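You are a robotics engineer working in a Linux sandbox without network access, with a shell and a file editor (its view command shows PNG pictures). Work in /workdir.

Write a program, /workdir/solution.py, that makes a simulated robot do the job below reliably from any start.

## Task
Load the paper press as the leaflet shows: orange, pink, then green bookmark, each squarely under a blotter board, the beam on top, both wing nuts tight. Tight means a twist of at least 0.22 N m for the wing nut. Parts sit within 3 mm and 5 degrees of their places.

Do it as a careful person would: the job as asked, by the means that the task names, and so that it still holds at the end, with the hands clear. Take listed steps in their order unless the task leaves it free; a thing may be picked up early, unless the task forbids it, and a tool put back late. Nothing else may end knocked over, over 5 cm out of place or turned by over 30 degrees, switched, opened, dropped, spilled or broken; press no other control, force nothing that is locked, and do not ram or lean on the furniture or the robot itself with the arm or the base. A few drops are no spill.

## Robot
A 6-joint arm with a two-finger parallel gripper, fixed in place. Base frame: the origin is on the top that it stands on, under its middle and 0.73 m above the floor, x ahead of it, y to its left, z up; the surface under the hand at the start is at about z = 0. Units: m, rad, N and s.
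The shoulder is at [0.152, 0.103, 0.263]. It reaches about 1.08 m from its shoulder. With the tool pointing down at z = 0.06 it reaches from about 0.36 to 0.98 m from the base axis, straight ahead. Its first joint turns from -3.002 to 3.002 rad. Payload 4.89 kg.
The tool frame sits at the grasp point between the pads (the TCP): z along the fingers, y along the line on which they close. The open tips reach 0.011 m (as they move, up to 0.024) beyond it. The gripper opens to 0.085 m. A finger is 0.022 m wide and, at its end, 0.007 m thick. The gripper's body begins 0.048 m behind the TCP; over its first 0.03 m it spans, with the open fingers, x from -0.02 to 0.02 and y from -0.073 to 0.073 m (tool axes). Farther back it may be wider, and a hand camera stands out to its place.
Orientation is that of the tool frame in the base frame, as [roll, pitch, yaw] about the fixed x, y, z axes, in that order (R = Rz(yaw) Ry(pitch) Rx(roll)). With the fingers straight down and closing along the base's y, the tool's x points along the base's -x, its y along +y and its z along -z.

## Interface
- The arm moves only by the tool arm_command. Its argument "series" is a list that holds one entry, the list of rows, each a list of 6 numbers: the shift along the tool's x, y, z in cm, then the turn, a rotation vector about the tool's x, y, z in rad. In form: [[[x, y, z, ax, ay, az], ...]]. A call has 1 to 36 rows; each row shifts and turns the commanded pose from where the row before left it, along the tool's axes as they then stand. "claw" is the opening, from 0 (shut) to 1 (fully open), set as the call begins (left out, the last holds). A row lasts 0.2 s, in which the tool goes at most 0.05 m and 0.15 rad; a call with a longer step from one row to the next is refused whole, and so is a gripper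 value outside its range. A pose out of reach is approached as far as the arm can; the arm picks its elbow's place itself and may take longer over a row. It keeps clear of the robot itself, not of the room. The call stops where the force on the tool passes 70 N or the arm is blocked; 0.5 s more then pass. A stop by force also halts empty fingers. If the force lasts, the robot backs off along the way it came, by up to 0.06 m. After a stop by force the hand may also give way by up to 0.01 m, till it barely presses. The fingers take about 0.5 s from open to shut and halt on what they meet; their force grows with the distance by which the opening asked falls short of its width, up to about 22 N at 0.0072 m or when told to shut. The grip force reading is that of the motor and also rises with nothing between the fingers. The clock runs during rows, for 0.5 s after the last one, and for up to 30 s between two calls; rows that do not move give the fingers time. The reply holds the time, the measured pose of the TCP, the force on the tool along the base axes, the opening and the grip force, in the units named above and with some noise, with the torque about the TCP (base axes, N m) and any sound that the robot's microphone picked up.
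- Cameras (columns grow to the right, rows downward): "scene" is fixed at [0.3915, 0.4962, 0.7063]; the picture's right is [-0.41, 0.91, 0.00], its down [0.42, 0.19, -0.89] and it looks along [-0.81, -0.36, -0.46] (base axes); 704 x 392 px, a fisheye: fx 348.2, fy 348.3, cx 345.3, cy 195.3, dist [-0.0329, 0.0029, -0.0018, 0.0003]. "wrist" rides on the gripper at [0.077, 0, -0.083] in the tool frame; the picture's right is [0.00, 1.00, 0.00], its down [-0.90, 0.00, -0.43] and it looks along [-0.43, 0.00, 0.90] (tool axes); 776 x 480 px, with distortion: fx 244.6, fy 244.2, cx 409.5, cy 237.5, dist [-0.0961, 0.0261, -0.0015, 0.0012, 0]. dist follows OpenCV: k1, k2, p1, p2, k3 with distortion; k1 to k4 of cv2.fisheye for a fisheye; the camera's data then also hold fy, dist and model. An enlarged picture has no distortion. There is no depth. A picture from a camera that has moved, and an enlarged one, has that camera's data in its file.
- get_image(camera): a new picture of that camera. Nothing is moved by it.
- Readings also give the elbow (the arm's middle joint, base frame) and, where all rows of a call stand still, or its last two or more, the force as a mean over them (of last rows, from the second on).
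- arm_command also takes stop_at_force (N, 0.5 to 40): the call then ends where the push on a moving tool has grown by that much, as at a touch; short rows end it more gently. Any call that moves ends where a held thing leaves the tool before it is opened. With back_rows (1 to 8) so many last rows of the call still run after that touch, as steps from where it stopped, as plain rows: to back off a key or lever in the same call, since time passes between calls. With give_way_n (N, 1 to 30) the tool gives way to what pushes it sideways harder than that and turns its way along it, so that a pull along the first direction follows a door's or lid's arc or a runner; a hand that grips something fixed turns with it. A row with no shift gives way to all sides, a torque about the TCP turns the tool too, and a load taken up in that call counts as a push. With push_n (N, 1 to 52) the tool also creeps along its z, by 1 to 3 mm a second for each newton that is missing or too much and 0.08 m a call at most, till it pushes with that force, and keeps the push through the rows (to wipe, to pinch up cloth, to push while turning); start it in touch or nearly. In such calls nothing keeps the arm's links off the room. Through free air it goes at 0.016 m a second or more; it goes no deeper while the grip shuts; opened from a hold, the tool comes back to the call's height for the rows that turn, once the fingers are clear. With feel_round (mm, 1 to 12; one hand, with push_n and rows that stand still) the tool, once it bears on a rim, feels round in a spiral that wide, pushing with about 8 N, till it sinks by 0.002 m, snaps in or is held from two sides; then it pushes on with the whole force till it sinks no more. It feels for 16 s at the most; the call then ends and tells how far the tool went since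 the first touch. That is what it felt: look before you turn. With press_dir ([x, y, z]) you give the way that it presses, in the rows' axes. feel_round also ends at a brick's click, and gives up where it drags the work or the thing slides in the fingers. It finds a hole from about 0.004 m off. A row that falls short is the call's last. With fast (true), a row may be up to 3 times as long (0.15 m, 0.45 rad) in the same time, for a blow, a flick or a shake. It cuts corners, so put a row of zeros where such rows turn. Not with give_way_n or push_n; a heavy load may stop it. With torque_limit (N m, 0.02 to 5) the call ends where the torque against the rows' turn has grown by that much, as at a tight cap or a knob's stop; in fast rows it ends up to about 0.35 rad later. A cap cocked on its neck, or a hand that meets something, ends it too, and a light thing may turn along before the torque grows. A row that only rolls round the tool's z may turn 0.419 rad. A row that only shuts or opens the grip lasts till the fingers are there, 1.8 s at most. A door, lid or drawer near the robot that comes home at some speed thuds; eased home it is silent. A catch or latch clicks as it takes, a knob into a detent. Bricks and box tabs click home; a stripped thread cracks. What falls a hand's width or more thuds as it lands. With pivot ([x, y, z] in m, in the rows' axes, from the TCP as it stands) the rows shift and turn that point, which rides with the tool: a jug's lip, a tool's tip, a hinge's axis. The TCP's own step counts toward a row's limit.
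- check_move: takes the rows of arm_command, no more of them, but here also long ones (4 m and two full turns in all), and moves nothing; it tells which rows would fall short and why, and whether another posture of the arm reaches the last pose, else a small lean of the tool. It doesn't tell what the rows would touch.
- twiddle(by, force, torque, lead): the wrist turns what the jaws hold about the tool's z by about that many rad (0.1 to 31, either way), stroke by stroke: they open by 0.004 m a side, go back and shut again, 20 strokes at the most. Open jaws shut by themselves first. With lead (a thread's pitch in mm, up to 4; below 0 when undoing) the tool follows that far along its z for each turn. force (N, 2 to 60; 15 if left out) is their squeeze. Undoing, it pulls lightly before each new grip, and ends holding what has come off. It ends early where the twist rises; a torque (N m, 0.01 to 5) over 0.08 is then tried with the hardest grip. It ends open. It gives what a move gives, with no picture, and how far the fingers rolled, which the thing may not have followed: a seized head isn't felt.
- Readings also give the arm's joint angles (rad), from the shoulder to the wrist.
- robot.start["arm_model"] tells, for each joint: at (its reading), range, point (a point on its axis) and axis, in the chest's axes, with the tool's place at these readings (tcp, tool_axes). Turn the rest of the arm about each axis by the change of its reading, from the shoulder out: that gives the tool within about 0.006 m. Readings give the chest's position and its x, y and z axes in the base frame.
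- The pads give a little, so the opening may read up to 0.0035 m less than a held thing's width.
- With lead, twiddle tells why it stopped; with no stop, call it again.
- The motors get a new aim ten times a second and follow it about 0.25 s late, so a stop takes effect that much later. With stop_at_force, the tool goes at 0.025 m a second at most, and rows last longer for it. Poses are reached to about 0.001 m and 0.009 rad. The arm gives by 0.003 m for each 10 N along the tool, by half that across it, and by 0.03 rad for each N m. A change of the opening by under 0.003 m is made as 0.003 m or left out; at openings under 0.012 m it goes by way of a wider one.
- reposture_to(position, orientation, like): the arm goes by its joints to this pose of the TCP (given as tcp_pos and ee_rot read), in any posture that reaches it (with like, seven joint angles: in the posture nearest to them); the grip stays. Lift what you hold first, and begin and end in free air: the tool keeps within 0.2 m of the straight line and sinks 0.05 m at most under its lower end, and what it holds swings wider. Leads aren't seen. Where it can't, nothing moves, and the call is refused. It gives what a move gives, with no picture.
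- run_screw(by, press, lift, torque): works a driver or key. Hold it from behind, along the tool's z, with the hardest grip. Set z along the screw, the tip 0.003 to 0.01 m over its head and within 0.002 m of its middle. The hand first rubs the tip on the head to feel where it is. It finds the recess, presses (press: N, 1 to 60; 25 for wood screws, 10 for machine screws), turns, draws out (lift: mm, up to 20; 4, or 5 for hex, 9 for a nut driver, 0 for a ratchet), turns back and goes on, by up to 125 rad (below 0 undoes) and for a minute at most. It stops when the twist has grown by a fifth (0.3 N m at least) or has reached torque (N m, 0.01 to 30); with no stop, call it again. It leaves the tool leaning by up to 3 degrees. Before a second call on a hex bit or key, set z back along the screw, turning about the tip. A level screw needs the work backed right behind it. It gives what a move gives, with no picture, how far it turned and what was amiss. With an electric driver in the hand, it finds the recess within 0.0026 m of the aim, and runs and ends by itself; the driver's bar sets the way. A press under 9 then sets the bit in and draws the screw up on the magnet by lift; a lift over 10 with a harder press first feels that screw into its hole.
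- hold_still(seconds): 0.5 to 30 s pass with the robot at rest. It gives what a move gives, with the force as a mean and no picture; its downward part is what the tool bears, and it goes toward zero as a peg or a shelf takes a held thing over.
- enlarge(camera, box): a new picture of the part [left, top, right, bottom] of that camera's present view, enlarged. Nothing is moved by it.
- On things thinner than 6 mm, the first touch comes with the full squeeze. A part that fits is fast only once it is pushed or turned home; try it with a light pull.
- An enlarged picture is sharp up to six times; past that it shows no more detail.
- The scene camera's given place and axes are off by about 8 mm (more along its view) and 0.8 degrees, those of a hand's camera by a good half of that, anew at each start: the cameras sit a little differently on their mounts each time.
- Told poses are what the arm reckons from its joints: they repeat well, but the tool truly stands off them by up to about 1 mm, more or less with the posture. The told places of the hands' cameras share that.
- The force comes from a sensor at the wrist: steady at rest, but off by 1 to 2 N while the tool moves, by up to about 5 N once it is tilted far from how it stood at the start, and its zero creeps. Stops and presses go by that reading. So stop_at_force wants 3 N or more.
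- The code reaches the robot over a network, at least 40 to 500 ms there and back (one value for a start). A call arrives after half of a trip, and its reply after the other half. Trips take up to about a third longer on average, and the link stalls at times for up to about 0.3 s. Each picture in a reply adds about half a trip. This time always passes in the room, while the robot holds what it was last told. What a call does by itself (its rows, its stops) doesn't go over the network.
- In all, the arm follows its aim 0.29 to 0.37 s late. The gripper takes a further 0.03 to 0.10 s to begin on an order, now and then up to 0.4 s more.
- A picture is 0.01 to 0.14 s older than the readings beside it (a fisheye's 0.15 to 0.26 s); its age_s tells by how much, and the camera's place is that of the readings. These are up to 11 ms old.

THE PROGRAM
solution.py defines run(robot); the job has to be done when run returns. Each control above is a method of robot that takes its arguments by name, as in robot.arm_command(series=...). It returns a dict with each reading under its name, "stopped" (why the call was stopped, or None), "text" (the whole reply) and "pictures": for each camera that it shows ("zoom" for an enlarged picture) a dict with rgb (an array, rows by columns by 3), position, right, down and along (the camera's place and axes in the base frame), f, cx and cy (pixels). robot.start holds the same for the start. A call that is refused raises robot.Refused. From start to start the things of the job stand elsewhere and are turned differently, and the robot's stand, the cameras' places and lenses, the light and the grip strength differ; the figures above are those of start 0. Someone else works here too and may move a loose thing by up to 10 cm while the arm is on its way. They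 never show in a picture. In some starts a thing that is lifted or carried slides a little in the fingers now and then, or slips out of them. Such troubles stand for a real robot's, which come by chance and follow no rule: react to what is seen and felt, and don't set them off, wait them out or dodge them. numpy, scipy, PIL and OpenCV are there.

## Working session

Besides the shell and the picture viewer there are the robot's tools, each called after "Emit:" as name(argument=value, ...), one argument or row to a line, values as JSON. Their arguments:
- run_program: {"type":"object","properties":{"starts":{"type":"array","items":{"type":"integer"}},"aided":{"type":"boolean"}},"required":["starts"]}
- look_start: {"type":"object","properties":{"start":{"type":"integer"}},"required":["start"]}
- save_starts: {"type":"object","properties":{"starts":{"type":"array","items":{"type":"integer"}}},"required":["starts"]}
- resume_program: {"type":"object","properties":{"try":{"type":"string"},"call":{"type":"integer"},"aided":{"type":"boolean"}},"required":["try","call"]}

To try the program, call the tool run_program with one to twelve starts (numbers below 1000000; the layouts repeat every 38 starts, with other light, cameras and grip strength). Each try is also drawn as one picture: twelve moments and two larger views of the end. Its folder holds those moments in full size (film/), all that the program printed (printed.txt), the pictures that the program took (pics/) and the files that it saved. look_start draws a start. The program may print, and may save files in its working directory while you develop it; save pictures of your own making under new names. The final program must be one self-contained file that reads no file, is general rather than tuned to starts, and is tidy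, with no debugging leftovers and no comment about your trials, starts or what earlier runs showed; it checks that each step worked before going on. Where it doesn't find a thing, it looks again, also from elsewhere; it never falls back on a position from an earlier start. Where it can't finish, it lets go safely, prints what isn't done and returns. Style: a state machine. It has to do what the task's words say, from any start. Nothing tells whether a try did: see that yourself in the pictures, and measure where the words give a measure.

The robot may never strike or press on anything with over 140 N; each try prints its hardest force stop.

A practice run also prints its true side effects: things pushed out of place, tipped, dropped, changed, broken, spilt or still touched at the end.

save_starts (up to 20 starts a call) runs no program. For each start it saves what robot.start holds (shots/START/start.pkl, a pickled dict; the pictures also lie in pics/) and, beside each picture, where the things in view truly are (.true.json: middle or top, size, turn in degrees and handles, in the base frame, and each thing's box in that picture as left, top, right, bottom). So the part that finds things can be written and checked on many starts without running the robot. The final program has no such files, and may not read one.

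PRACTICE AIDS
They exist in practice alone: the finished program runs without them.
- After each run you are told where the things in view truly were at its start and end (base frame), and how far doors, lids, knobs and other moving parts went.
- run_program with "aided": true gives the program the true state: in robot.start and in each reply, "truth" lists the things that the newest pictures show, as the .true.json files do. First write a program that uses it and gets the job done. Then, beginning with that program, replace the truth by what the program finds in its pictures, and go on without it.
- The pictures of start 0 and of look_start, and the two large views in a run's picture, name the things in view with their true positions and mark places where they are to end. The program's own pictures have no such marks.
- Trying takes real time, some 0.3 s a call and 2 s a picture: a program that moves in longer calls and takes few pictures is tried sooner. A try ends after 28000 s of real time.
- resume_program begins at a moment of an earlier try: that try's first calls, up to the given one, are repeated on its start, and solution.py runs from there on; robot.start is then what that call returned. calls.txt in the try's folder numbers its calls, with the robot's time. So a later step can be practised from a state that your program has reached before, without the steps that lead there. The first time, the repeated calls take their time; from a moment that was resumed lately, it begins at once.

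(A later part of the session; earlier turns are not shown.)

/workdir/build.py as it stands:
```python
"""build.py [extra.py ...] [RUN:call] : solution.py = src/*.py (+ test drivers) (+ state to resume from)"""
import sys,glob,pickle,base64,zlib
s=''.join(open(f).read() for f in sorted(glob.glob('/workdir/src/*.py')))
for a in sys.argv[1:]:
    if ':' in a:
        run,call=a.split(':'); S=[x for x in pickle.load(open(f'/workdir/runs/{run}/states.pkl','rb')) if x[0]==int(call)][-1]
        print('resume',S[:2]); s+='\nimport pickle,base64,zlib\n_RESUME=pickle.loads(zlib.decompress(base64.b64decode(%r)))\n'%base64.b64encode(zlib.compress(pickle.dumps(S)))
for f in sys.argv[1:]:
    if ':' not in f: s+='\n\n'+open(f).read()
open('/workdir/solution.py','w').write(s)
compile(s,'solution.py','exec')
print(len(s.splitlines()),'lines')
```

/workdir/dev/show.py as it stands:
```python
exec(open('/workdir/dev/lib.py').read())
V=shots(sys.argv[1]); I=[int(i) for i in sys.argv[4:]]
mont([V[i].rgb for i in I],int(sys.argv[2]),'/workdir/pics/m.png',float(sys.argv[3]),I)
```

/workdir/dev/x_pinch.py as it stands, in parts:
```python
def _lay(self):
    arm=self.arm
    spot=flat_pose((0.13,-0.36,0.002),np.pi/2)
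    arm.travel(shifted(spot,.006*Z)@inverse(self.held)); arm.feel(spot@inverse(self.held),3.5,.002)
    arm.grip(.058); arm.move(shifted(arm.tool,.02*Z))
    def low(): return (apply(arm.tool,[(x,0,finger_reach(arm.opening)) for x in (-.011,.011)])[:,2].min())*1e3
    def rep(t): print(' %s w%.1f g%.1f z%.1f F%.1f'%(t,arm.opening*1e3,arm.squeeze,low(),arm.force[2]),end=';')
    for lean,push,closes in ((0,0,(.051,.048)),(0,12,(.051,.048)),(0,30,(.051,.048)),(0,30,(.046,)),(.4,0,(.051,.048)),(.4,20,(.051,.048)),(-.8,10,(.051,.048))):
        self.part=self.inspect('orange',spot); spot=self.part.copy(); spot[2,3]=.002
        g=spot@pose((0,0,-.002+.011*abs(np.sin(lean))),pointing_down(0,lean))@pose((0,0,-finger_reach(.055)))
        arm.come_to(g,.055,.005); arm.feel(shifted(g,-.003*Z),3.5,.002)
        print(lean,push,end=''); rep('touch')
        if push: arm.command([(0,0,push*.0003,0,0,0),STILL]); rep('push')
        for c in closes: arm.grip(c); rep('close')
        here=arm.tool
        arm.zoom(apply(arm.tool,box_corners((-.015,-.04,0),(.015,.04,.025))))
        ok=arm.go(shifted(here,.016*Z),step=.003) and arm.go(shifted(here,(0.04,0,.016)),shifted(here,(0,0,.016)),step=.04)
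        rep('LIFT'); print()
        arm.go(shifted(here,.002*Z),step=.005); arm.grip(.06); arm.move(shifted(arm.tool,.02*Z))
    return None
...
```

Emit:
resume_program(
  try="025_start7",
  call=89,
  aided=true,
)

```text
start 7: the program ran to its end; ended at 399 s after 131 calls; force stops 0; side effects: none; picture: runs/030_start7/film.png
truly, at the start (base frame, m): press base middle [0.245, -0.53, 0.046], turned -90.0 degrees; orange bookmark middle [0.319, -0.274, 0.017], turned -90.0 degrees; blotter board middle [0.237, -0.819, 0.02], turned -94.0 degrees; pink bookmark middle [0.401, -0.274, 0.017], turned -90.0 degrees; blotter board middle [0.319, -0.824, 0.02], turned -94.0 degrees; green bookmark middle [0.237, -0.274, 0.017], turned -90.0 degrees; blotter board middle [0.401, -0.83, 0.02], turned -94.0 degrees; press beam middle [0.415, -0.53, 0.017], turned -90.0 degrees; wing nut middle [0.118, -0.581, 0.009], turned 132.0 degrees; wing nut middle [0.038, -0.641, 0.009], turned 144.0 degrees; bookmark rest middle [0.319, -0.274, 0.008], turned -90.0 degrees; press leaflet middle [0.562, -0.53, 0.133], turned -89.0 degrees; orange t-shirt middle [0.301, 0.053, 0.036], its own corners (two of the hem, then the upper outer ends) [[0.305, -0.026, 0.005], [0.297, 0.046, 0.005], [0.399, 0.102, 0.005], [0.224, -0.002, 0.005]], the middle of its top edge [0.324, 0.137, 0.009], 21% lying open; shirt basket middle [0.31, 0.05, 0.043], turned 0.0 degrees; beam rest middle [0.385, -0.53, 0.008], turned -90.0 degrees
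truly, at the end (base frame, m): press base middle [0.245, -0.53, 0.046], turned -90.0 degrees; orange bookmark middle [0.125, -0.36, 0.001], turned -90.0 degrees; blotter board middle [0.237, -0.819, 0.02], turned -94.0 degrees; pink bookmark middle [0.401, -0.274, 0.017], turned -90.0 degrees; blotter board middle [0.319, -0.824, 0.02], turned -94.0 degrees; green bookmark middle [0.237, -0.274, 0.017], turned -90.0 degrees; blotter board middle [0.401, -0.83, 0.02], turned -94.0 degrees; press beam middle [0.415, -0.53, 0.017], turned -90.0 degrees; bookmark rest middle [0.319, -0.274, 0.008], turned -90.0 degrees; beam rest middle [0.385, -0.53, 0.008], turned -90.0 degrees
0 0 touch w55.3 g0.0 z0.2 F1.4; close w51.2 g0.0 z0.1 F3.2; close w47.6 g1.8 z1.1 F8.7; LIFT w47.2 g0.2 z8.7 F0.4;
0 12 touch w55.3 g0.0 z0.3 F1.1; push w56.0 g2.4 z0.2 F12.8; close w51.6 g3.6 z0.1 F16.2; close w46.8 g0.5 z1.5 F7.1; LIFT w46.8 g0.1 z17.5 F0.2;
0 30 touch w54.9 g0.3 z0.2 F0.7; push w56.8 g7.5 z-0.1 F27.5; close w48.4 g0.8 z0.9 F6.8; close w48.4 g1.7 z1.1 F6.3; LIFT w48.0 g0.1 z17.2 F0.6;
0 30 touch w54.9 g0.2 z0.1 F0.9; push w56.0 g8.0 z-0.1 F26.7; close w48.0 g10.4 z0.0 F31.6; LIFT w45.6 g0.1 z5.5 F0.3;
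setback: a pose was not reached
setback: the fingers came down on something at the orange
setback: the fingers did not get the orange
setback: the fingers came down on something at the orange
setback: the fingers did not get the orange
setback: the fingers came down on something at the orange
setback: the fingers came down on something at the orange
```

```bash
cd /workdir; grep -n picture runs/030_start7/log.txt | head -9 | tr -s ' ' | tr '\n' ' '; python dev/show.py 030_start7 2 1 1 7; sed -i 's/flat_pose((0.13,-0.36,0.002),np.pi\/2)/flat_pose((0.06,-0.70,0.002),np.pi\/2)/; s/for lean,push,closes in .*/for lean,push,closes in ((-.5,0,(.051,.047)),(-.8,0,(.051,.047)),(-.8,12,(.051,.047)),(-1.1,0,(.051,.047)),(-1.1,10,(.051,.047))):/; s/(0,0,push\*.0003,0,0,0)/(*(arm.tool[2,:3]*-push*.0003),0,0,0)/' dev/x_pinch.py; python build.py 025_start7:89 dev/x_pinch.py dev/trace.py
```

```text
9: #95 picture 0 17: #102 picture 1 24: #108 picture 2 32: #115 picture 3 40: #122 picture 4 50: #131 picture 5 58: #138 picture 6 65: #144 picture 7 72: #150 picture 8 resume (89, 'lay_part')
1625 lines
```

View /workdir/pics/m.png

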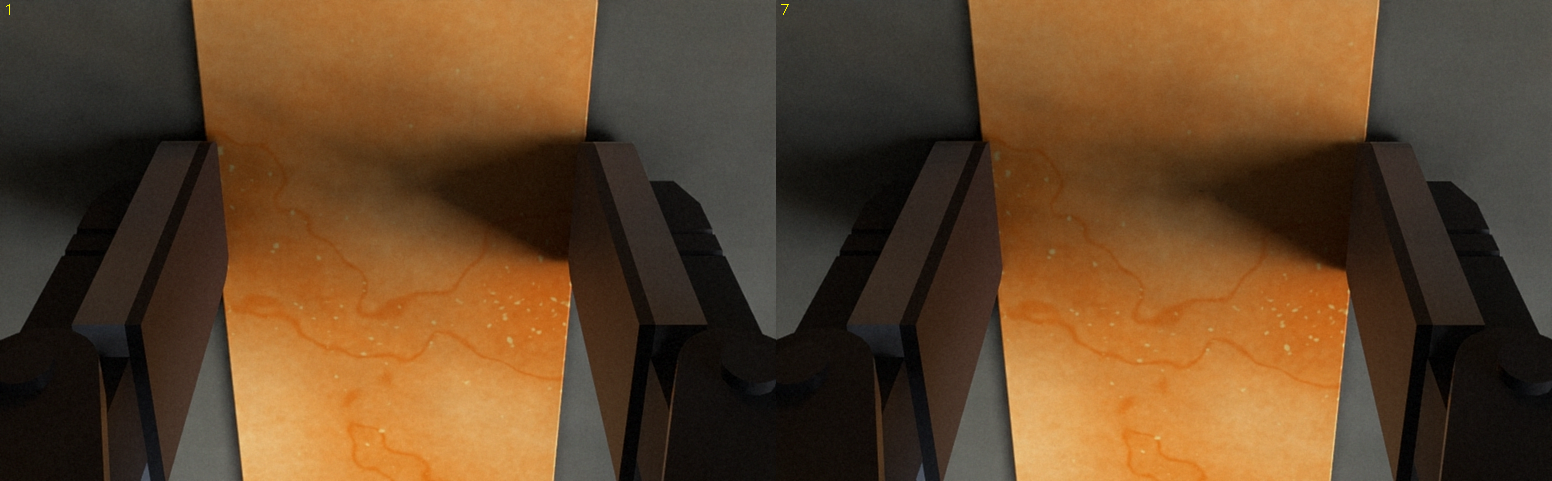

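Emit:
resume_program(
  try="025_start7",
  call=89,
  aided=true,
)

```text
start 7: the program ran to its end; ended at 354 s after 91 calls; force stops 0; side effects: press orange is still touched; picture: runs/031_start7/film.png
truly, at the start (base frame, m): press base middle [0.245, -0.53, 0.046], turned -90.0 degrees; orange bookmark middle [0.319, -0.274, 0.017], turned -90.0 degrees; blotter board middle [0.237, -0.819, 0.02], turned -94.0 degrees; pink bookmark middle [0.401, -0.274, 0.017], turned -90.0 degrees; blotter board middle [0.319, -0.824, 0.02], turned -94.0 degrees; green bookmark middle [0.237, -0.274, 0.017], turned -90.0 degrees; blotter board middle [0.401, -0.83, 0.02], turned -94.0 degrees; press beam middle [0.415, -0.53, 0.017], turned -90.0 degrees; wing nut middle [0.118, -0.581, 0.009], turned 132.0 degrees; wing nut middle [0.038, -0.641, 0.009], turned 144.0 degrees; bookmark rest middle [0.319, -0.274, 0.008], turned -90.0 degrees; press leaflet middle [0.562, -0.53, 0.133], turned -89.0 degrees; orange t-shirt middle [0.301, 0.053, 0.036], its own corners (two of the hem, then the upper outer ends) [[0.305, -0.026, 0.005], [0.297, 0.046, 0.005], [0.399, 0.102, 0.005], [0.224, -0.002, 0.005]], the middle of its top edge [0.324, 0.137, 0.009], 21% lying open; shirt basket middle [0.31, 0.05, 0.043], turned 0.0 degrees; beam rest middle [0.385, -0.53, 0.008], turned -90.0 degrees
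truly, at the end (base frame, m): press base middle [0.245, -0.53, 0.046], turned -90.0 degrees; orange bookmark middle [0.052, -0.701, 0.001], turned -89.0 degrees; blotter board middle [0.237, -0.819, 0.02], turned -94.0 degrees; pink bookmark middle [0.401, -0.274, 0.017], turned -90.0 degrees; blotter board middle [0.319, -0.824, 0.02], turned -94.0 degrees; green bookmark middle [0.237, -0.274, 0.017], turned -90.0 degrees; blotter board middle [0.401, -0.83, 0.02], turned -94.0 degrees; press beam middle [0.415, -0.53, 0.017], turned -90.0 degrees; wing nut middle [0.061, -0.602, 0.011], turned -180.0 degrees; blotter rest middle [0.319, -0.824, 0.008], turned -94.0 degrees; beam rest middle [0.385, -0.53, 0.008], turned -90.0 degrees
-0.5 0 touch w55.3 g0.1 z0.0 F1.1; close w51.2 g0.1 z-0.2 F2.7; close w50.1 g12.3 z0.1 F4.0; LIFT w50.1 g12.5 z15.5 F0.0;
setback: a pose was not reached
setback: the fingers came down on something at the orange
setback: the fingers did not get the orange
setback: the fingers did not get the orange
setback: the fingers did not get the orange
setback: the fingers did not get the orange
setback: the fingers did not get the orange
```

```bash
cd /workdir && ls && wc -l src/*.py && cat build.py && cat src/10_geom.py src/20_vision.py
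```

```text
build.py
dev
pics
runs
shots
solution.py
src
start0
tab.py
  161 src/10_geom.py
  384 src/20_vision.py
  144 src/30_nuts.py
  182 src/40_arm.py
  107 src/50_plan.py
  533 src/60_job.py
 1511 total
"""build.py [extra.py ...] [RUN:call] : solution.py = src/*.py (+ test drivers) (+ state to resume from)"""
import sys,glob,pickle,base64,zlib
s=''.join(open(f).read() for f in sorted(glob.glob('/workdir/src/*.py')))
for a in sys.argv[1:]:
    if ':' in a:
        run,call=a.split(':'); S=[x for x in pickle.load(open(f'/workdir/runs/{run}/states.pkl','rb')) if x[0]==int(call)][-1]
        print('resume',S[:2]); s+='\nimport pickle,base64,zlib\n_RESUME=pickle.loads(zlib.decompress(base64.b64decode(%r)))\n'%base64.b64encode(zlib.compress(pickle.dumps(S)))
for f in sys.argv[1:]:
    if ':' not in f: s+='\n\n'+open(f).read()
open('/workdir/solution.py','w').write(s)
compile(s,'solution.py','exec')
print(len(s.splitlines()),'lines')
import copy
import functools
import itertools

import cv2
import numpy as np

MM = 0.001
X, Y, Z = np.eye(3)

# Sizes of the parts: length, width, thickness.  A flat part's frame sits in the middle
# of its top face, x along it.  A nut's frame sits under its hub, x along the wings.
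SIZE = {
    "base": (0.250, 0.090, 0.030),
    "board": (0.226, 0.056, 0.008),
    "beam": (0.230, 0.044, 0.018),
    "beam rest": (0.240, 0.110, 0.008),
    "orange": (0.150, 0.050, 0.002),
    "pink": (0.150, 0.050, 0.002),
    "green": (0.150, 0.050, 0.002),
}
BOOKMARKS = ("orange", "pink", "green")
FIXTURES = ("base", "press", "beam rest")
STACK = ("orange", "board", "pink", "board", "green", "board", "beam")
OUTLINE = (0.152, 0.0503)       # the frame printed on each blotter
STUD_X, STUD_TOP, STUD_R, HOLE_R = 0.097, 0.062, 0.004, 0.005
STUDS = np.array([(STUD_X, 0, STUD_TOP), (-STUD_X, 0, STUD_TOP)])
RAIL_TOP = 0.016
HUB_R, HUB_H = 0.009, 0.011
WING_T = 0.0038
WING = MM * np.array([(6.0, 2.2), (13.0, 3.1), (20.0, 11.6), (20.5, 13.0), (20.5, 17.5), (20.2, 19.5),
                      (19.0, 21.2), (17.0, 22.0), (14.0, 22.0), (12.5, 21.5), (11.3, 20.5), (6.0, 10.5)])
NUT_MIDDLE = np.array([0, 0, 0.0105])
PITCH, LEAD_IN = 0.00125, 0.007         # a nut drops that far over its stud before the thread takes

FULL_OPENING = 0.085
WRIST_BACK = 0.242              # from the TCP back to the wrist's middle
CLEAR_HEIGHT = 0.13             # the TCP's height at which a held part passes over the studs
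STILL = [0.0] * 6


# ---------------------------------------------------------------- geometry

def turn(rotvec):
    return cv2.Rodrigues(np.asarray(rotvec, float))[0]


def rotvec_of(rotation):
    return cv2.Rodrigues(np.ascontiguousarray(rotation))[0].ravel()


def pose(position=(0, 0, 0), rotation=None):
    frame = np.eye(4)
    frame[:3, 3] = position
    if rotation is not None:
        frame[:3, :3] = rotation
    return frame


def flat_pose(position, yaw):
    return pose(position, turn(Z * yaw))


def inverse(frame):
    return pose(-frame[:3, :3].T @ frame[:3, 3], frame[:3, :3].T)


def apply(frame, points):
    return np.asarray(points) @ frame[:3, :3].T + frame[:3, 3]


def shifted(frame, offset):
    return pose(frame[:3, 3] + offset, frame[:3, :3])


def nudged(frame, change):
    """The frame after a small shift and turn along its own axes."""
    return frame @ pose(change[:3], turn(change[3:]))


def change_between(a, b):
    """The shift and turn along a's axes that lead to b."""
    step = inverse(a) @ b
    return np.concatenate([step[:3, 3], rotvec_of(step[:3, :3])])


def unit(vector):
    return vector / (np.linalg.norm(vector, axis=-1, keepdims=True) + 1e-12)


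def wrap(angle, period=2 * np.pi):
    return (angle + period / 2) % period - period / 2


def yaw_of(frame):
    return np.arctan2(frame[1, 0], frame[0, 0])


def tilt_of(frame):
    return np.arccos(np.clip(frame[2, 2], -1, 1))


def apart(a, b):
    """Distance between two frames, seen from above."""
    return np.linalg.norm(a[:2, 3] - b[:2, 3])


def same_way_round(frame, way=Y):
    """The parts look alike end for end; this is the frame whose x runs nearer to that way."""
    return frame if frame[:3, 0] @ way >= 0 else frame @ flat_pose((0, 0, 0), np.pi)


def rotation_between(a, b):
    """The shortest turn that takes direction a to direction b."""
    axis = np.cross(a, b)
    return turn(unit(axis) * np.arctan2(np.linalg.norm(axis), a @ b))


def pointing_down(yaw, lean=0.0):
    """Tool axes with x (the camera's side) toward yaw; lean > 0 lowers the camera."""
    return turn(Z * yaw) @ np.diag([1.0, -1.0, -1.0]) @ turn(-Y * lean)


def box_corners(low, high):
    return np.array([(x, y, z) for x in (low[0], high[0]) for y in (low[1], high[1])
                     for z in (low[2], high[2])])


def part_box(kind):
    length, width, thickness = SIZE[kind]
    return (-length / 2, -width / 2, -thickness), (length / 2, width / 2, 0.0)


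def around(frame, kind, margin):
    """The corners of a box that holds a flat part with a margin."""
    low, high = part_box(kind)
    return apply(frame, box_corners(np.subtract(low, (margin, margin, 0)), np.add(high, (margin, margin, 0))))


def stack_height(layers):
    return sum(SIZE[kind][2] for kind in STACK[:layers])


def finger_reach(opening):
    """How far the fingertips stand beyond the TCP; they swing on an arc."""
    return np.sqrt(0.05715 ** 2 - (opening / 2 - 0.0049) ** 2) - 0.0326


def hand_boxes(opening):
    """The gripper as boxes (low corner, high corner) in the tool frame, pads first."""
    tip, inner = finger_reach(opening), opening / 2
    one_side = [((-0.011, inner, tip - 0.038), (0.011, inner + 0.0075, tip)),
                ((-0.008, inner, tip - 0.038), (0.008, inner + 0.016, tip - 0.020)),
                ((-0.014, inner, tip - 0.058), (0.014, inner + 0.032, tip - 0.038)),
                ((-0.020, 0.005, -0.080), (0.020, inner + 0.014, tip - 0.038)),
                ((-0.014, 0.020, -0.095), (0.014, max(0.069, inner + 0.032), tip - 0.058))]
    boxes = []
    for low, high in one_side:
        boxes += [(low, high), ((low[0], -high[1], low[2]), (high[0], -low[1], high[2]))]
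    return boxes + [((-0.031, -0.040, -0.100), (0.031, 0.040, -0.062)),
                    ((-0.038, -0.040, -0.150), (0.038, 0.040, -0.100))]


# ---------------------------------------------------------------- pictures

class Camera:
    """What is learnt about the hand camera: its error on the mount, its colour cast,
    and the offset of its told places from the tool's readings."""

    def __init__(self):
        self.mount, self.cast, self.offset = np.zeros(6), np.zeros(3), np.zeros(3)
        self.terms, self.gaps = 0.2 * np.eye(5)[:2], np.zeros(2)

    def compare(self, position, tool):
        """Takes note of a told place; gives how far the tool has crept since its reading."""
        self.terms = np.vstack([self.terms, np.hstack([np.eye(3)[:, :2], tool[:3, :3]])])
        self.gaps = np.append(self.gaps, position - tool[:3, 3])
        solution = np.linalg.lstsq(self.terms, self.gaps, rcond=None)[0]
        self.offset[:2] = solution[:2]
        return self.gaps[-3:] - self.terms[-3:] @ solution


class View:
    """One picture of the hand camera, with the tool's pose when it was taken."""

    def __init__(self, picture, camera, tool, opening):
        self.camera, self.tool = camera, tool
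        self.rgb = np.asarray(picture["rgb"], np.float32)
        left, _, right = np.linalg.svd(np.array([picture[k] for k in ("right", "down", "along")]).T)
        self.told = pose(picture["position"], left @ right)
        self.focal = np.array([picture["f"], picture.get("fy", picture["f"])], float)
        self.centre = np.array([picture["cx"], picture["cy"]], float) - 0.5
        self.dist = picture.get("dist")
        self.hidden = np.zeros(self.rgb.shape[:2], np.uint8)
        for low, high in hand_boxes(opening)[:-1]:
            self.hide(apply(tool, box_corners(low, high)))

    @property
    def frame(self):
        return nudged(shifted(self.told, -self.camera.offset), self.camera.mount)

    def project(self, points):
        local = apply(inverse(self.frame), points)
        xy = np.clip(local[..., :2] / np.maximum(local[..., 2:], 1e-3), -4, 4)
        if self.dist is not None:
            k1, k2, p1, p2, k3 = self.dist
            x, y = xy[..., 0], xy[..., 1]
            r2 = x * x + y * y
            gain = 1 + r2 * (k1 + r2 * (k2 + r2 * k3))
            xy = np.stack([x * gain + 2 * p1 * x * y + p2 * (r2 + 2 * x * x),
                           y * gain + p1 * (r2 + 2 * y * y) + 2 * p2 * x * y], -1)
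        return xy * self.focal + self.centre

    def sample(self, image, pixels):
        grid = np.asarray(pixels, np.float32).reshape(len(pixels), -1, 2)
        values = cv2.remap(image, grid, None, cv2.INTER_LINEAR, borderMode=cv2.BORDER_REPLICATE)
        return values.reshape(pixels.shape[:-1] + image.shape[2:])

    def hide(self, points):
        """Marks what a convex body covers in the picture."""
        blends = np.linspace(0, 1, 5)[:, None, None, None]
        points = (points[:, None] * blends + points[None] * (1 - blends)).reshape(-1, 3)
        hull = cv2.convexHull(np.round(self.project(points)).astype(np.int32))
        cv2.fillConvexPoly(self.hidden, hull, 1)
        cv2.polylines(self.hidden, [hull], True, 1, 5)

    def sees(self, pixels, margin=3):
        height, width = self.hidden.shape
        inside = ((pixels >= margin) & (pixels <= (width - 1 - margin, height - 1 - margin))).all(-1)
        index = np.clip(np.round(pixels), 0, (width - 1, height - 1)).astype(int)
        return inside & (self.hidden[index[..., 1], index[..., 0]] == 0)

    def colour(self, rgb):
        """Logarithmic colour without the camera's cast."""
        return np.log(rgb + 8) - self.camera.cast

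    def from_above(self, middle, half, height, step):
        """The plane at that height, redrawn as a map: colours, what is seen, the points."""
        xs, ys = (np.arange(c - h, c + h, step) for c, h in zip(middle[:2], np.broadcast_to(half, 2)))
        points = np.stack([*np.meshgrid(xs, ys), np.full((len(ys), len(xs)), height)], -1)
        pixels = self.project(points)
        blur = 0.45 * step * self.focal[0] / max(self.frame[2, 3] - height, 0.05)
        smooth = cv2.GaussianBlur(self.rgb, (0, 0), max(blur, 0.5))
        return self.sample(smooth, pixels), self.sees(pixels), points


# ---------------------------------------------------------------- edge models

STEP, LINE = 0, 1


class Edges:
    """Points on a flat part's edges, each with the way off the part's face, its sort
    (a step in colour or a printed line) and the side or hole that it belongs to."""

    def __init__(self):
        self.rows, self.groups = [], 0

    def add(self, points, ways, sort, span):
        for point, way in zip(points, ways):
            self.rows.append((*point, *way, sort, span, self.groups))
        self.groups += 1
        table = np.array(self.rows)
        self.points, self.ways = table[:, :3], table[:, 3:6]
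        self.sort, self.span, self.group = table[:, 6], table[:, 7], table[:, 8].astype(int)
        return self

    def rectangle(self, length, width, sort=STEP):
        for way, along, reach, run, count in ((Y, X, width, length, 22), (X, Y, length, width, 10)):
            steps = np.linspace(-1, 1, count)[:, None] * (run / 2 - 0.005)
            for side in (-1, 1):
                self.add(side * way * reach / 2 + steps * along, [side * way] * count, sort, 1.8)
        return self

    def circles(self, x, y, z, radius, outward):
        angles = np.arange(12) * np.pi / 6
        rays = np.stack([np.cos(angles), np.sin(angles), 0 * angles], 1)
        for side in (-1, 1):
            self.add((side * x, y, z) + radius * rays, rays if outward else -rays, STEP, 0.4)
        return self

    def seen_in(self, view, frame):
        """The points, their pixels, the normals there and the pixels for each mm."""
        world, ways = apply(frame, self.points), self.ways @ frame[:3, :3].T
        pixels = view.project(world)
        along = view.project(world + MM * np.cross(frame[:3, 2], ways)) - pixels
        across = view.project(world + MM * ways) - pixels
        normals = unit(along[:, ::-1] * (1, -1))
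        scale = (across * normals).sum(1)
        return (self.points, pixels, normals * np.sign(scale)[:, None], np.abs(scale) + 1e-6,
                along * self.span[:, None], self.sort, self.group)


MODEL = {kind: Edges().rectangle(*SIZE[kind][:2]) for kind in SIZE}
MODEL["base"] = Edges().rectangle(0.2484, 0.0886).rectangle(*OUTLINE, LINE)     # its edges are rounded
MODEL["board"].rectangle(*OUTLINE, LINE).circles(STUD_X, 0, 0, HOLE_R, False)
MODEL["beam"].circles(STUD_X, 0, 0, HOLE_R, False)
MODEL["outline"] = Edges().rectangle(*OUTLINE, LINE)


class PressEdges(Edges):
    """The base's rim, as far as a stack of that height leaves it in sight, and the tops of the studs."""

    def __init__(self, height):
        super().__init__()
        self.height = height
        self.rectangle(0.2484, 0.0886).circles(STUD_X, 0, STUD_TOP, 0.00305, True)

    def seen_in(self, view, frame):
        eye = apply(inverse(frame), view.frame[:3, 3])
        hidden = np.zeros(len(self.points), bool)
        for z in np.linspace(0, self.height, 6):
            passing = self.points + (eye - self.points) * z / eye[2]
            hidden |= (np.abs(passing[:, :2]) < (0.117, 0.031 if z < 0.032 else 0.025)).all(1)
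        hidden &= self.points[:, 2] == 0
        return tuple(column[~hidden] for column in super().seen_in(view, frame))


class Matches:
    """Where the edges of a model are found in one picture, within reach (mm) of a pose."""

    def __init__(self, view, model, frame, reach):
        self.view = view
        self.points, pixels, self.normals, self.scale, along, sort, self.group = model.seen_in(view, frame)
        self.visible = view.sees(pixels)
        window = np.maximum(reach * self.scale, 1.5)
        limit = np.ceil(window[self.visible].max(initial=2)) + 8
        steps = np.arange(-limit, limit + 0.1, 0.5)
        grid = (pixels[:, None, None] + steps[:, None, None] * self.normals[:, None, None]
                + np.linspace(-1, 1, 5)[:, None] * along[:, None, None])
        profile = view.sample(view.rgb, grid).mean(2)
        profile = cv2.GaussianBlur(profile, (9, 1), 1.5)
        light = profile.mean(2)
        slope = np.gradient(profile, axis=1) * 2
        change = np.sqrt(slope.mean(2) ** 2 + 5 * slope.var(2))
        side = int(np.clip(2.4 * np.median(self.scale), 4, 10))
        valley = np.minimum(np.roll(light, side, 1), np.roll(light, -side, 1)) - light
        is_line = (sort == LINE)[:, None]
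        response = np.where(is_line, -light, change)
        strength = np.where(is_line, valley / 2, change)
        peak = (response >= np.roll(response, 1, 1)) & (response > np.roll(response, -1, 1))
        strength = np.where(peak & (np.abs(steps) <= window[:, None]), strength, 0)
        floor = 0.8 + 0.008 * light[:, len(steps) // 2]
        share = np.where(is_line, 0.8, 0.45)
        good = strength >= np.maximum(share * strength.max(1, keepdims=True), floor[:, None])
        first = np.clip(good.argmax(1), 1, len(steps) - 2)
        a, b, c = (response[np.arange(len(first)), first + k] for k in (-1, 0, 1))
        offset = steps[first] + 0.25 * (a - c) / np.minimum(a - 2 * b + c, -1e-6)
        self.found = self.visible & good.any(1)
        self.targets = pixels + np.where(self.found, offset, 0)[:, None] * self.normals

    def errors(self, frame):
        """How far each edge point lies off its find, in pixels."""
        return ((self.view.project(apply(frame, self.points)) - self.targets) * self.normals).sum(1)

    def agree(self, frame, tolerance=0.5):
        return self.found & (np.abs(self.errors(frame)) < np.maximum(tolerance * self.scale, 0.9))


def robust_solve(errors_of, spreads, softness, rounds=4):
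    """Parameters that make the errors small.  spreads tell how far each may stray from 0;
    errors well beyond softness count as outliers."""
    spreads = np.asarray(spreads, float)
    x, free = np.zeros(len(spreads)), np.flatnonzero(spreads)
    errors = errors_of(x)
    jacobian = np.stack([(errors_of(1e-5 * np.eye(len(x))[i]) - errors) / 1e-5 for i in free], 1)
    for _ in range(rounds):
        weights = 1 / (1 + (errors / softness) ** 2) ** 2
        normal = jacobian.T @ (jacobian * weights[:, None]) + np.diag(spreads[free] ** -2.0)
        x[free] -= np.linalg.solve(normal, jacobian.T @ (weights * errors) + x[free] / spreads[free] ** 2)
        errors = errors_of(x)
    return x


LYING = (0.02, 0.02, 0, 0, 0, 0.2)              # slides and turns in its plane only
LEVEL = (0.02, 0.02, 0.01, 0, 0, 0.2)           # and may lie higher or lower
FREE = (0.02, 0.02, 0.01, 0.1, 0.1, 0.2)
HELD = (0.02, 0.005, 0.01, 0.005, 0.1, 0.05)    # the pads leave it little room to roll


class Fit:
    """A model laid on the pictures, with the share of its edges that they bear out."""

    def __init__(self, views, model, frame, freedom, reaches=(5, 3, 1.5, 1)):
        for reach in reaches:
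            matches = [Matches(view, model, frame, reach) for view in views]
            softness = np.concatenate([np.maximum(0.5 * reach * m.scale, 0.7)[m.found] for m in matches])
            if len(softness) < 12:
                break
            frame = nudged(frame, robust_solve(
                lambda x: np.concatenate([m.errors(nudged(frame, x))[m.found] for m in matches]),
                freedom, softness))
        self.frame = frame
        self.matches = [Matches(view, model, frame, 1.2) for view in views]
        visible = np.concatenate([m.visible for m in self.matches])
        agree = np.concatenate([m.agree(frame) for m in self.matches])
        group = np.concatenate([m.group for m in self.matches])
        self.seen = visible.mean() if len(visible) else 0.0
        self.score = agree.sum() / max(visible.sum(), 1)
        counts = np.bincount(group, visible)
        shares = np.bincount(group, agree) / np.maximum(counts, 1)
        self.sides, self.rim = shares[counts > 4], shares[:4][counts[:4] > 4]


# ---------------------------------------------------------------- finding flat parts

def edge_field(rgb, seen):
    """Edge strength (0 to 1) times the doubled direction of the edge, as two planes."""
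    colour = np.log(rgb + 12)
    colour = 3 * colour - 2 * colour.mean(2, keepdims=True)
    dx, dy = (cv2.Sobel(colour, cv2.CV_32F, i, 1 - i) / 8 for i in (1, 0))
    field = np.stack([(dx * dx - dy * dy).mean(2), (2 * dx * dy).mean(2)], -1)
    field /= (dx * dx + dy * dy).mean(2)[..., None] + 0.025 ** 2
    field *= cv2.erode(seen.astype(np.uint8), np.ones((3, 3)))[..., None]
    return cv2.GaussianBlur(field, (0, 0), 1.0)


def search(view, model, middle, half, height, count):
    """Likely poses of a part that lies flat at about that height, the best first."""
    step = 0.002
    rgb, seen, points = view.from_above(middle, np.add(half, 0.13), height, step)
    field = edge_field(rgb, seen)
    size = [cv2.getOptimalDFTSize(n + 70) for n in seen.shape]
    spectrum = np.fft.fft2(field[..., 0] + 1j * field[..., 1], size)
    weight = 1 / np.sqrt(np.bincount(model.group))[model.group]
    best, best_yaw = np.full(seen.shape, -1.0), np.zeros(seen.shape)
    for yaw in np.radians(np.arange(0, 180, 2.5)):
        rotation = turn(Z * yaw)
        spots = np.round(model.points @ rotation.T / step).astype(int)
        ways = model.ways @ rotation.T
        pattern = np.zeros(size, np.complex64)
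        np.add.at(pattern, (spots[:, 1], spots[:, 0]), weight * (ways[:, 0] + 1j * ways[:, 1]) ** 2)
        score = np.fft.ifft2(spectrum * np.fft.fft2(pattern).conj()).real[:seen.shape[0], :seen.shape[1]]
        best_yaw[score > best] = yaw
        best = np.maximum(best, score)
    best[(np.abs(points[..., :2] - middle[:2]) > half).any(-1)] = -1
    poses = []
    for _ in range(count):
        row, column = np.unravel_index(best.argmax(), best.shape)
        poses.append(flat_pose(points[row, column], best_yaw[row, column]))
        cv2.circle(best, (int(column), int(row)), 5, -1, -1)
    return poses


def bookmark_kind(colours):
    """The bookmark that most of these logarithmic colours speak for, or None."""
    red, green, blue = colours.T
    votes = {"green": (green - red > 0.08) & (green - blue > 0.025),
             "pink": (red - green > 0.06) & (blue - green > 0.04),
             "orange": (red - green > -0.02) & (red - blue > 0.35) & (green - blue > 0.15)}
    kind = max(votes, key=lambda name: votes[name].sum())
    not_glaring = (colours.min(1) < np.log(205)).sum()
    return kind if votes[kind].sum() > max(0.4 * not_glaring, 3) else None


def face_colours(view, frame, xs, ys):
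    """The colours that the picture shows at a grid of points on a part's top face."""
    pixels = view.project(apply(frame, [(x, y, 0) for x in xs for y in ys]))
    return view.colour(view.sample(view.rgb, pixels)[view.sees(pixels)])


def looks_like(kind, view, frame):
    """Whether the colours inside a fitted outline are those of that kind of part."""
    face = face_colours(view, frame, np.linspace(-0.068, 0.068, 15), np.linspace(-0.018, 0.018, 5))
    if len(face) < 15:
        return False
    if kind in BOOKMARKS:
        return bookmark_kind(face) == kind
    if kind in ("base", "board"):
        return np.median(face[:, 2] - face[:, 0]) > -0.15 and bookmark_kind(face) is None
    return kind != "beam" or np.median(face[:, 0] - face[:, 1]) > -0.03


def has_holes(view, frame):
    """Whether the picture is dark where a board or the beam has its holes."""
    spots = np.array([-0.0015, 0, 0.0015])
    ends = [(face_colours(view, frame, x + spots, spots), face_colours(view, frame, x + spots, (-0.012, 0.012)))
            for x in (-STUD_X, STUD_X)]
    return all(np.median(hole) < np.median(wood) - 0.2 for hole, wood in ends if len(hole) and len(wood))


def convincing(kind, view, fit):
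    if fit.seen < 0.5 or len(fit.rim) < 3 or not looks_like(kind, view, fit.frame):
        return False
    if kind in BOOKMARKS:
        return fit.score > 0.72 and fit.rim.min() > 0.3
    outlined = (fit.rim < 0.3).sum() <= 1 and (fit.score > 0.6 or fit.rim.mean() > 0.8)
    return outlined and (kind in FIXTURES or has_holes(view, fit.frame) or (kind == "board" and fit.score > 0.78))


def fit_part(view, kind, seed):
    """A flat part fitted from a seed: level where that suits the picture, else aslant."""
    level = Fit([view], MODEL[kind], seed, LEVEL)
    if level.score > 0.88 or kind in FIXTURES:
        return level
    aslant = Fit([view], MODEL[kind], level.frame, FREE, (8, 5, 5, 3, 1.5, 1))
    return aslant if aslant.score > level.score + 0.1 else level


def find_parts(view, kind, middle, half, heights):
    """All parts of a kind that the picture shows around a place, the clearest first."""
    fits = [fit_part(view, kind, seed) for height in heights
            for seed in search(view, MODEL[kind], np.asarray(middle), half, height, 12)
            if looks_like(kind, view, seed)]
    distinct = []
    for fit in sorted(fits, key=lambda fit: -fit.score):
        if (convincing(kind, view, fit) and -0.006 < fit.frame[2, 3] < 0.11
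                and all(apart(fit.frame, other) > 0.025 for other in distinct)):
            distinct.append(same_way_round(fit.frame))
    return distinct


def colour_cast(view, middle):
    """The camera's colour cast, taken from the grey top around a place."""
    rgb, seen, _ = view.from_above(middle, (0.3, 0.4), 0, 0.004)
    colour = np.log(rgb[seen] + 8)
    return np.median(colour - colour.mean(1, keepdims=True), 0)


def calibrate(camera, views, frame):
    """Finds the camera's error on its mount from pictures of the base's printed outline taken
    from several sides.  Gives the base's pose, or None where the pictures disagree."""
    matches, height = [], SIZE["base"][2]
    for view in views:
        seeds = search(view, MODEL["base"], frame[:3, 3], 0.03, height, 4)
        seeds = [Fit([view], MODEL["base"], same_way_round(seed, frame[:3, 0]), FREE, (8, 5, 3)).frame
                 for seed in seeds]
        best = max((Fit([view], MODEL["outline"], seed, FREE, (3, 1.5, 1)) for seed in seeds),
                   key=lambda fit: fit.score)
        if best.score > 0.8 and best.seen > 0.8 and best.sides.min() > 0.5:
            matches += best.matches
    if len(matches) < len(views) - 1:
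        return None
    spreads = np.array([0.02, 0.02, 0.03, 0.04, 0.04, 0.04, 0.1, 0.1, 0.0005, 0, 0, 0.5])
    for softness in (50, 10, 2, 1, 1):
        mount = camera.mount.copy()
        frame = pose((*frame[:2, 3], height), frame[:3, :3])

        def errors_of(x):
            camera.mount = mount + x[:6]
            return np.concatenate([m.errors(nudged(frame, x[6:]))[m.found] for m in matches])

        x = robust_solve(errors_of, spreads, softness)
        camera.mount, frame = mount + x[:6], nudged(frame, x[6:])
    return frame if all(m.agree(frame, 0.8).mean() > 0.7 for m in matches) else None
```

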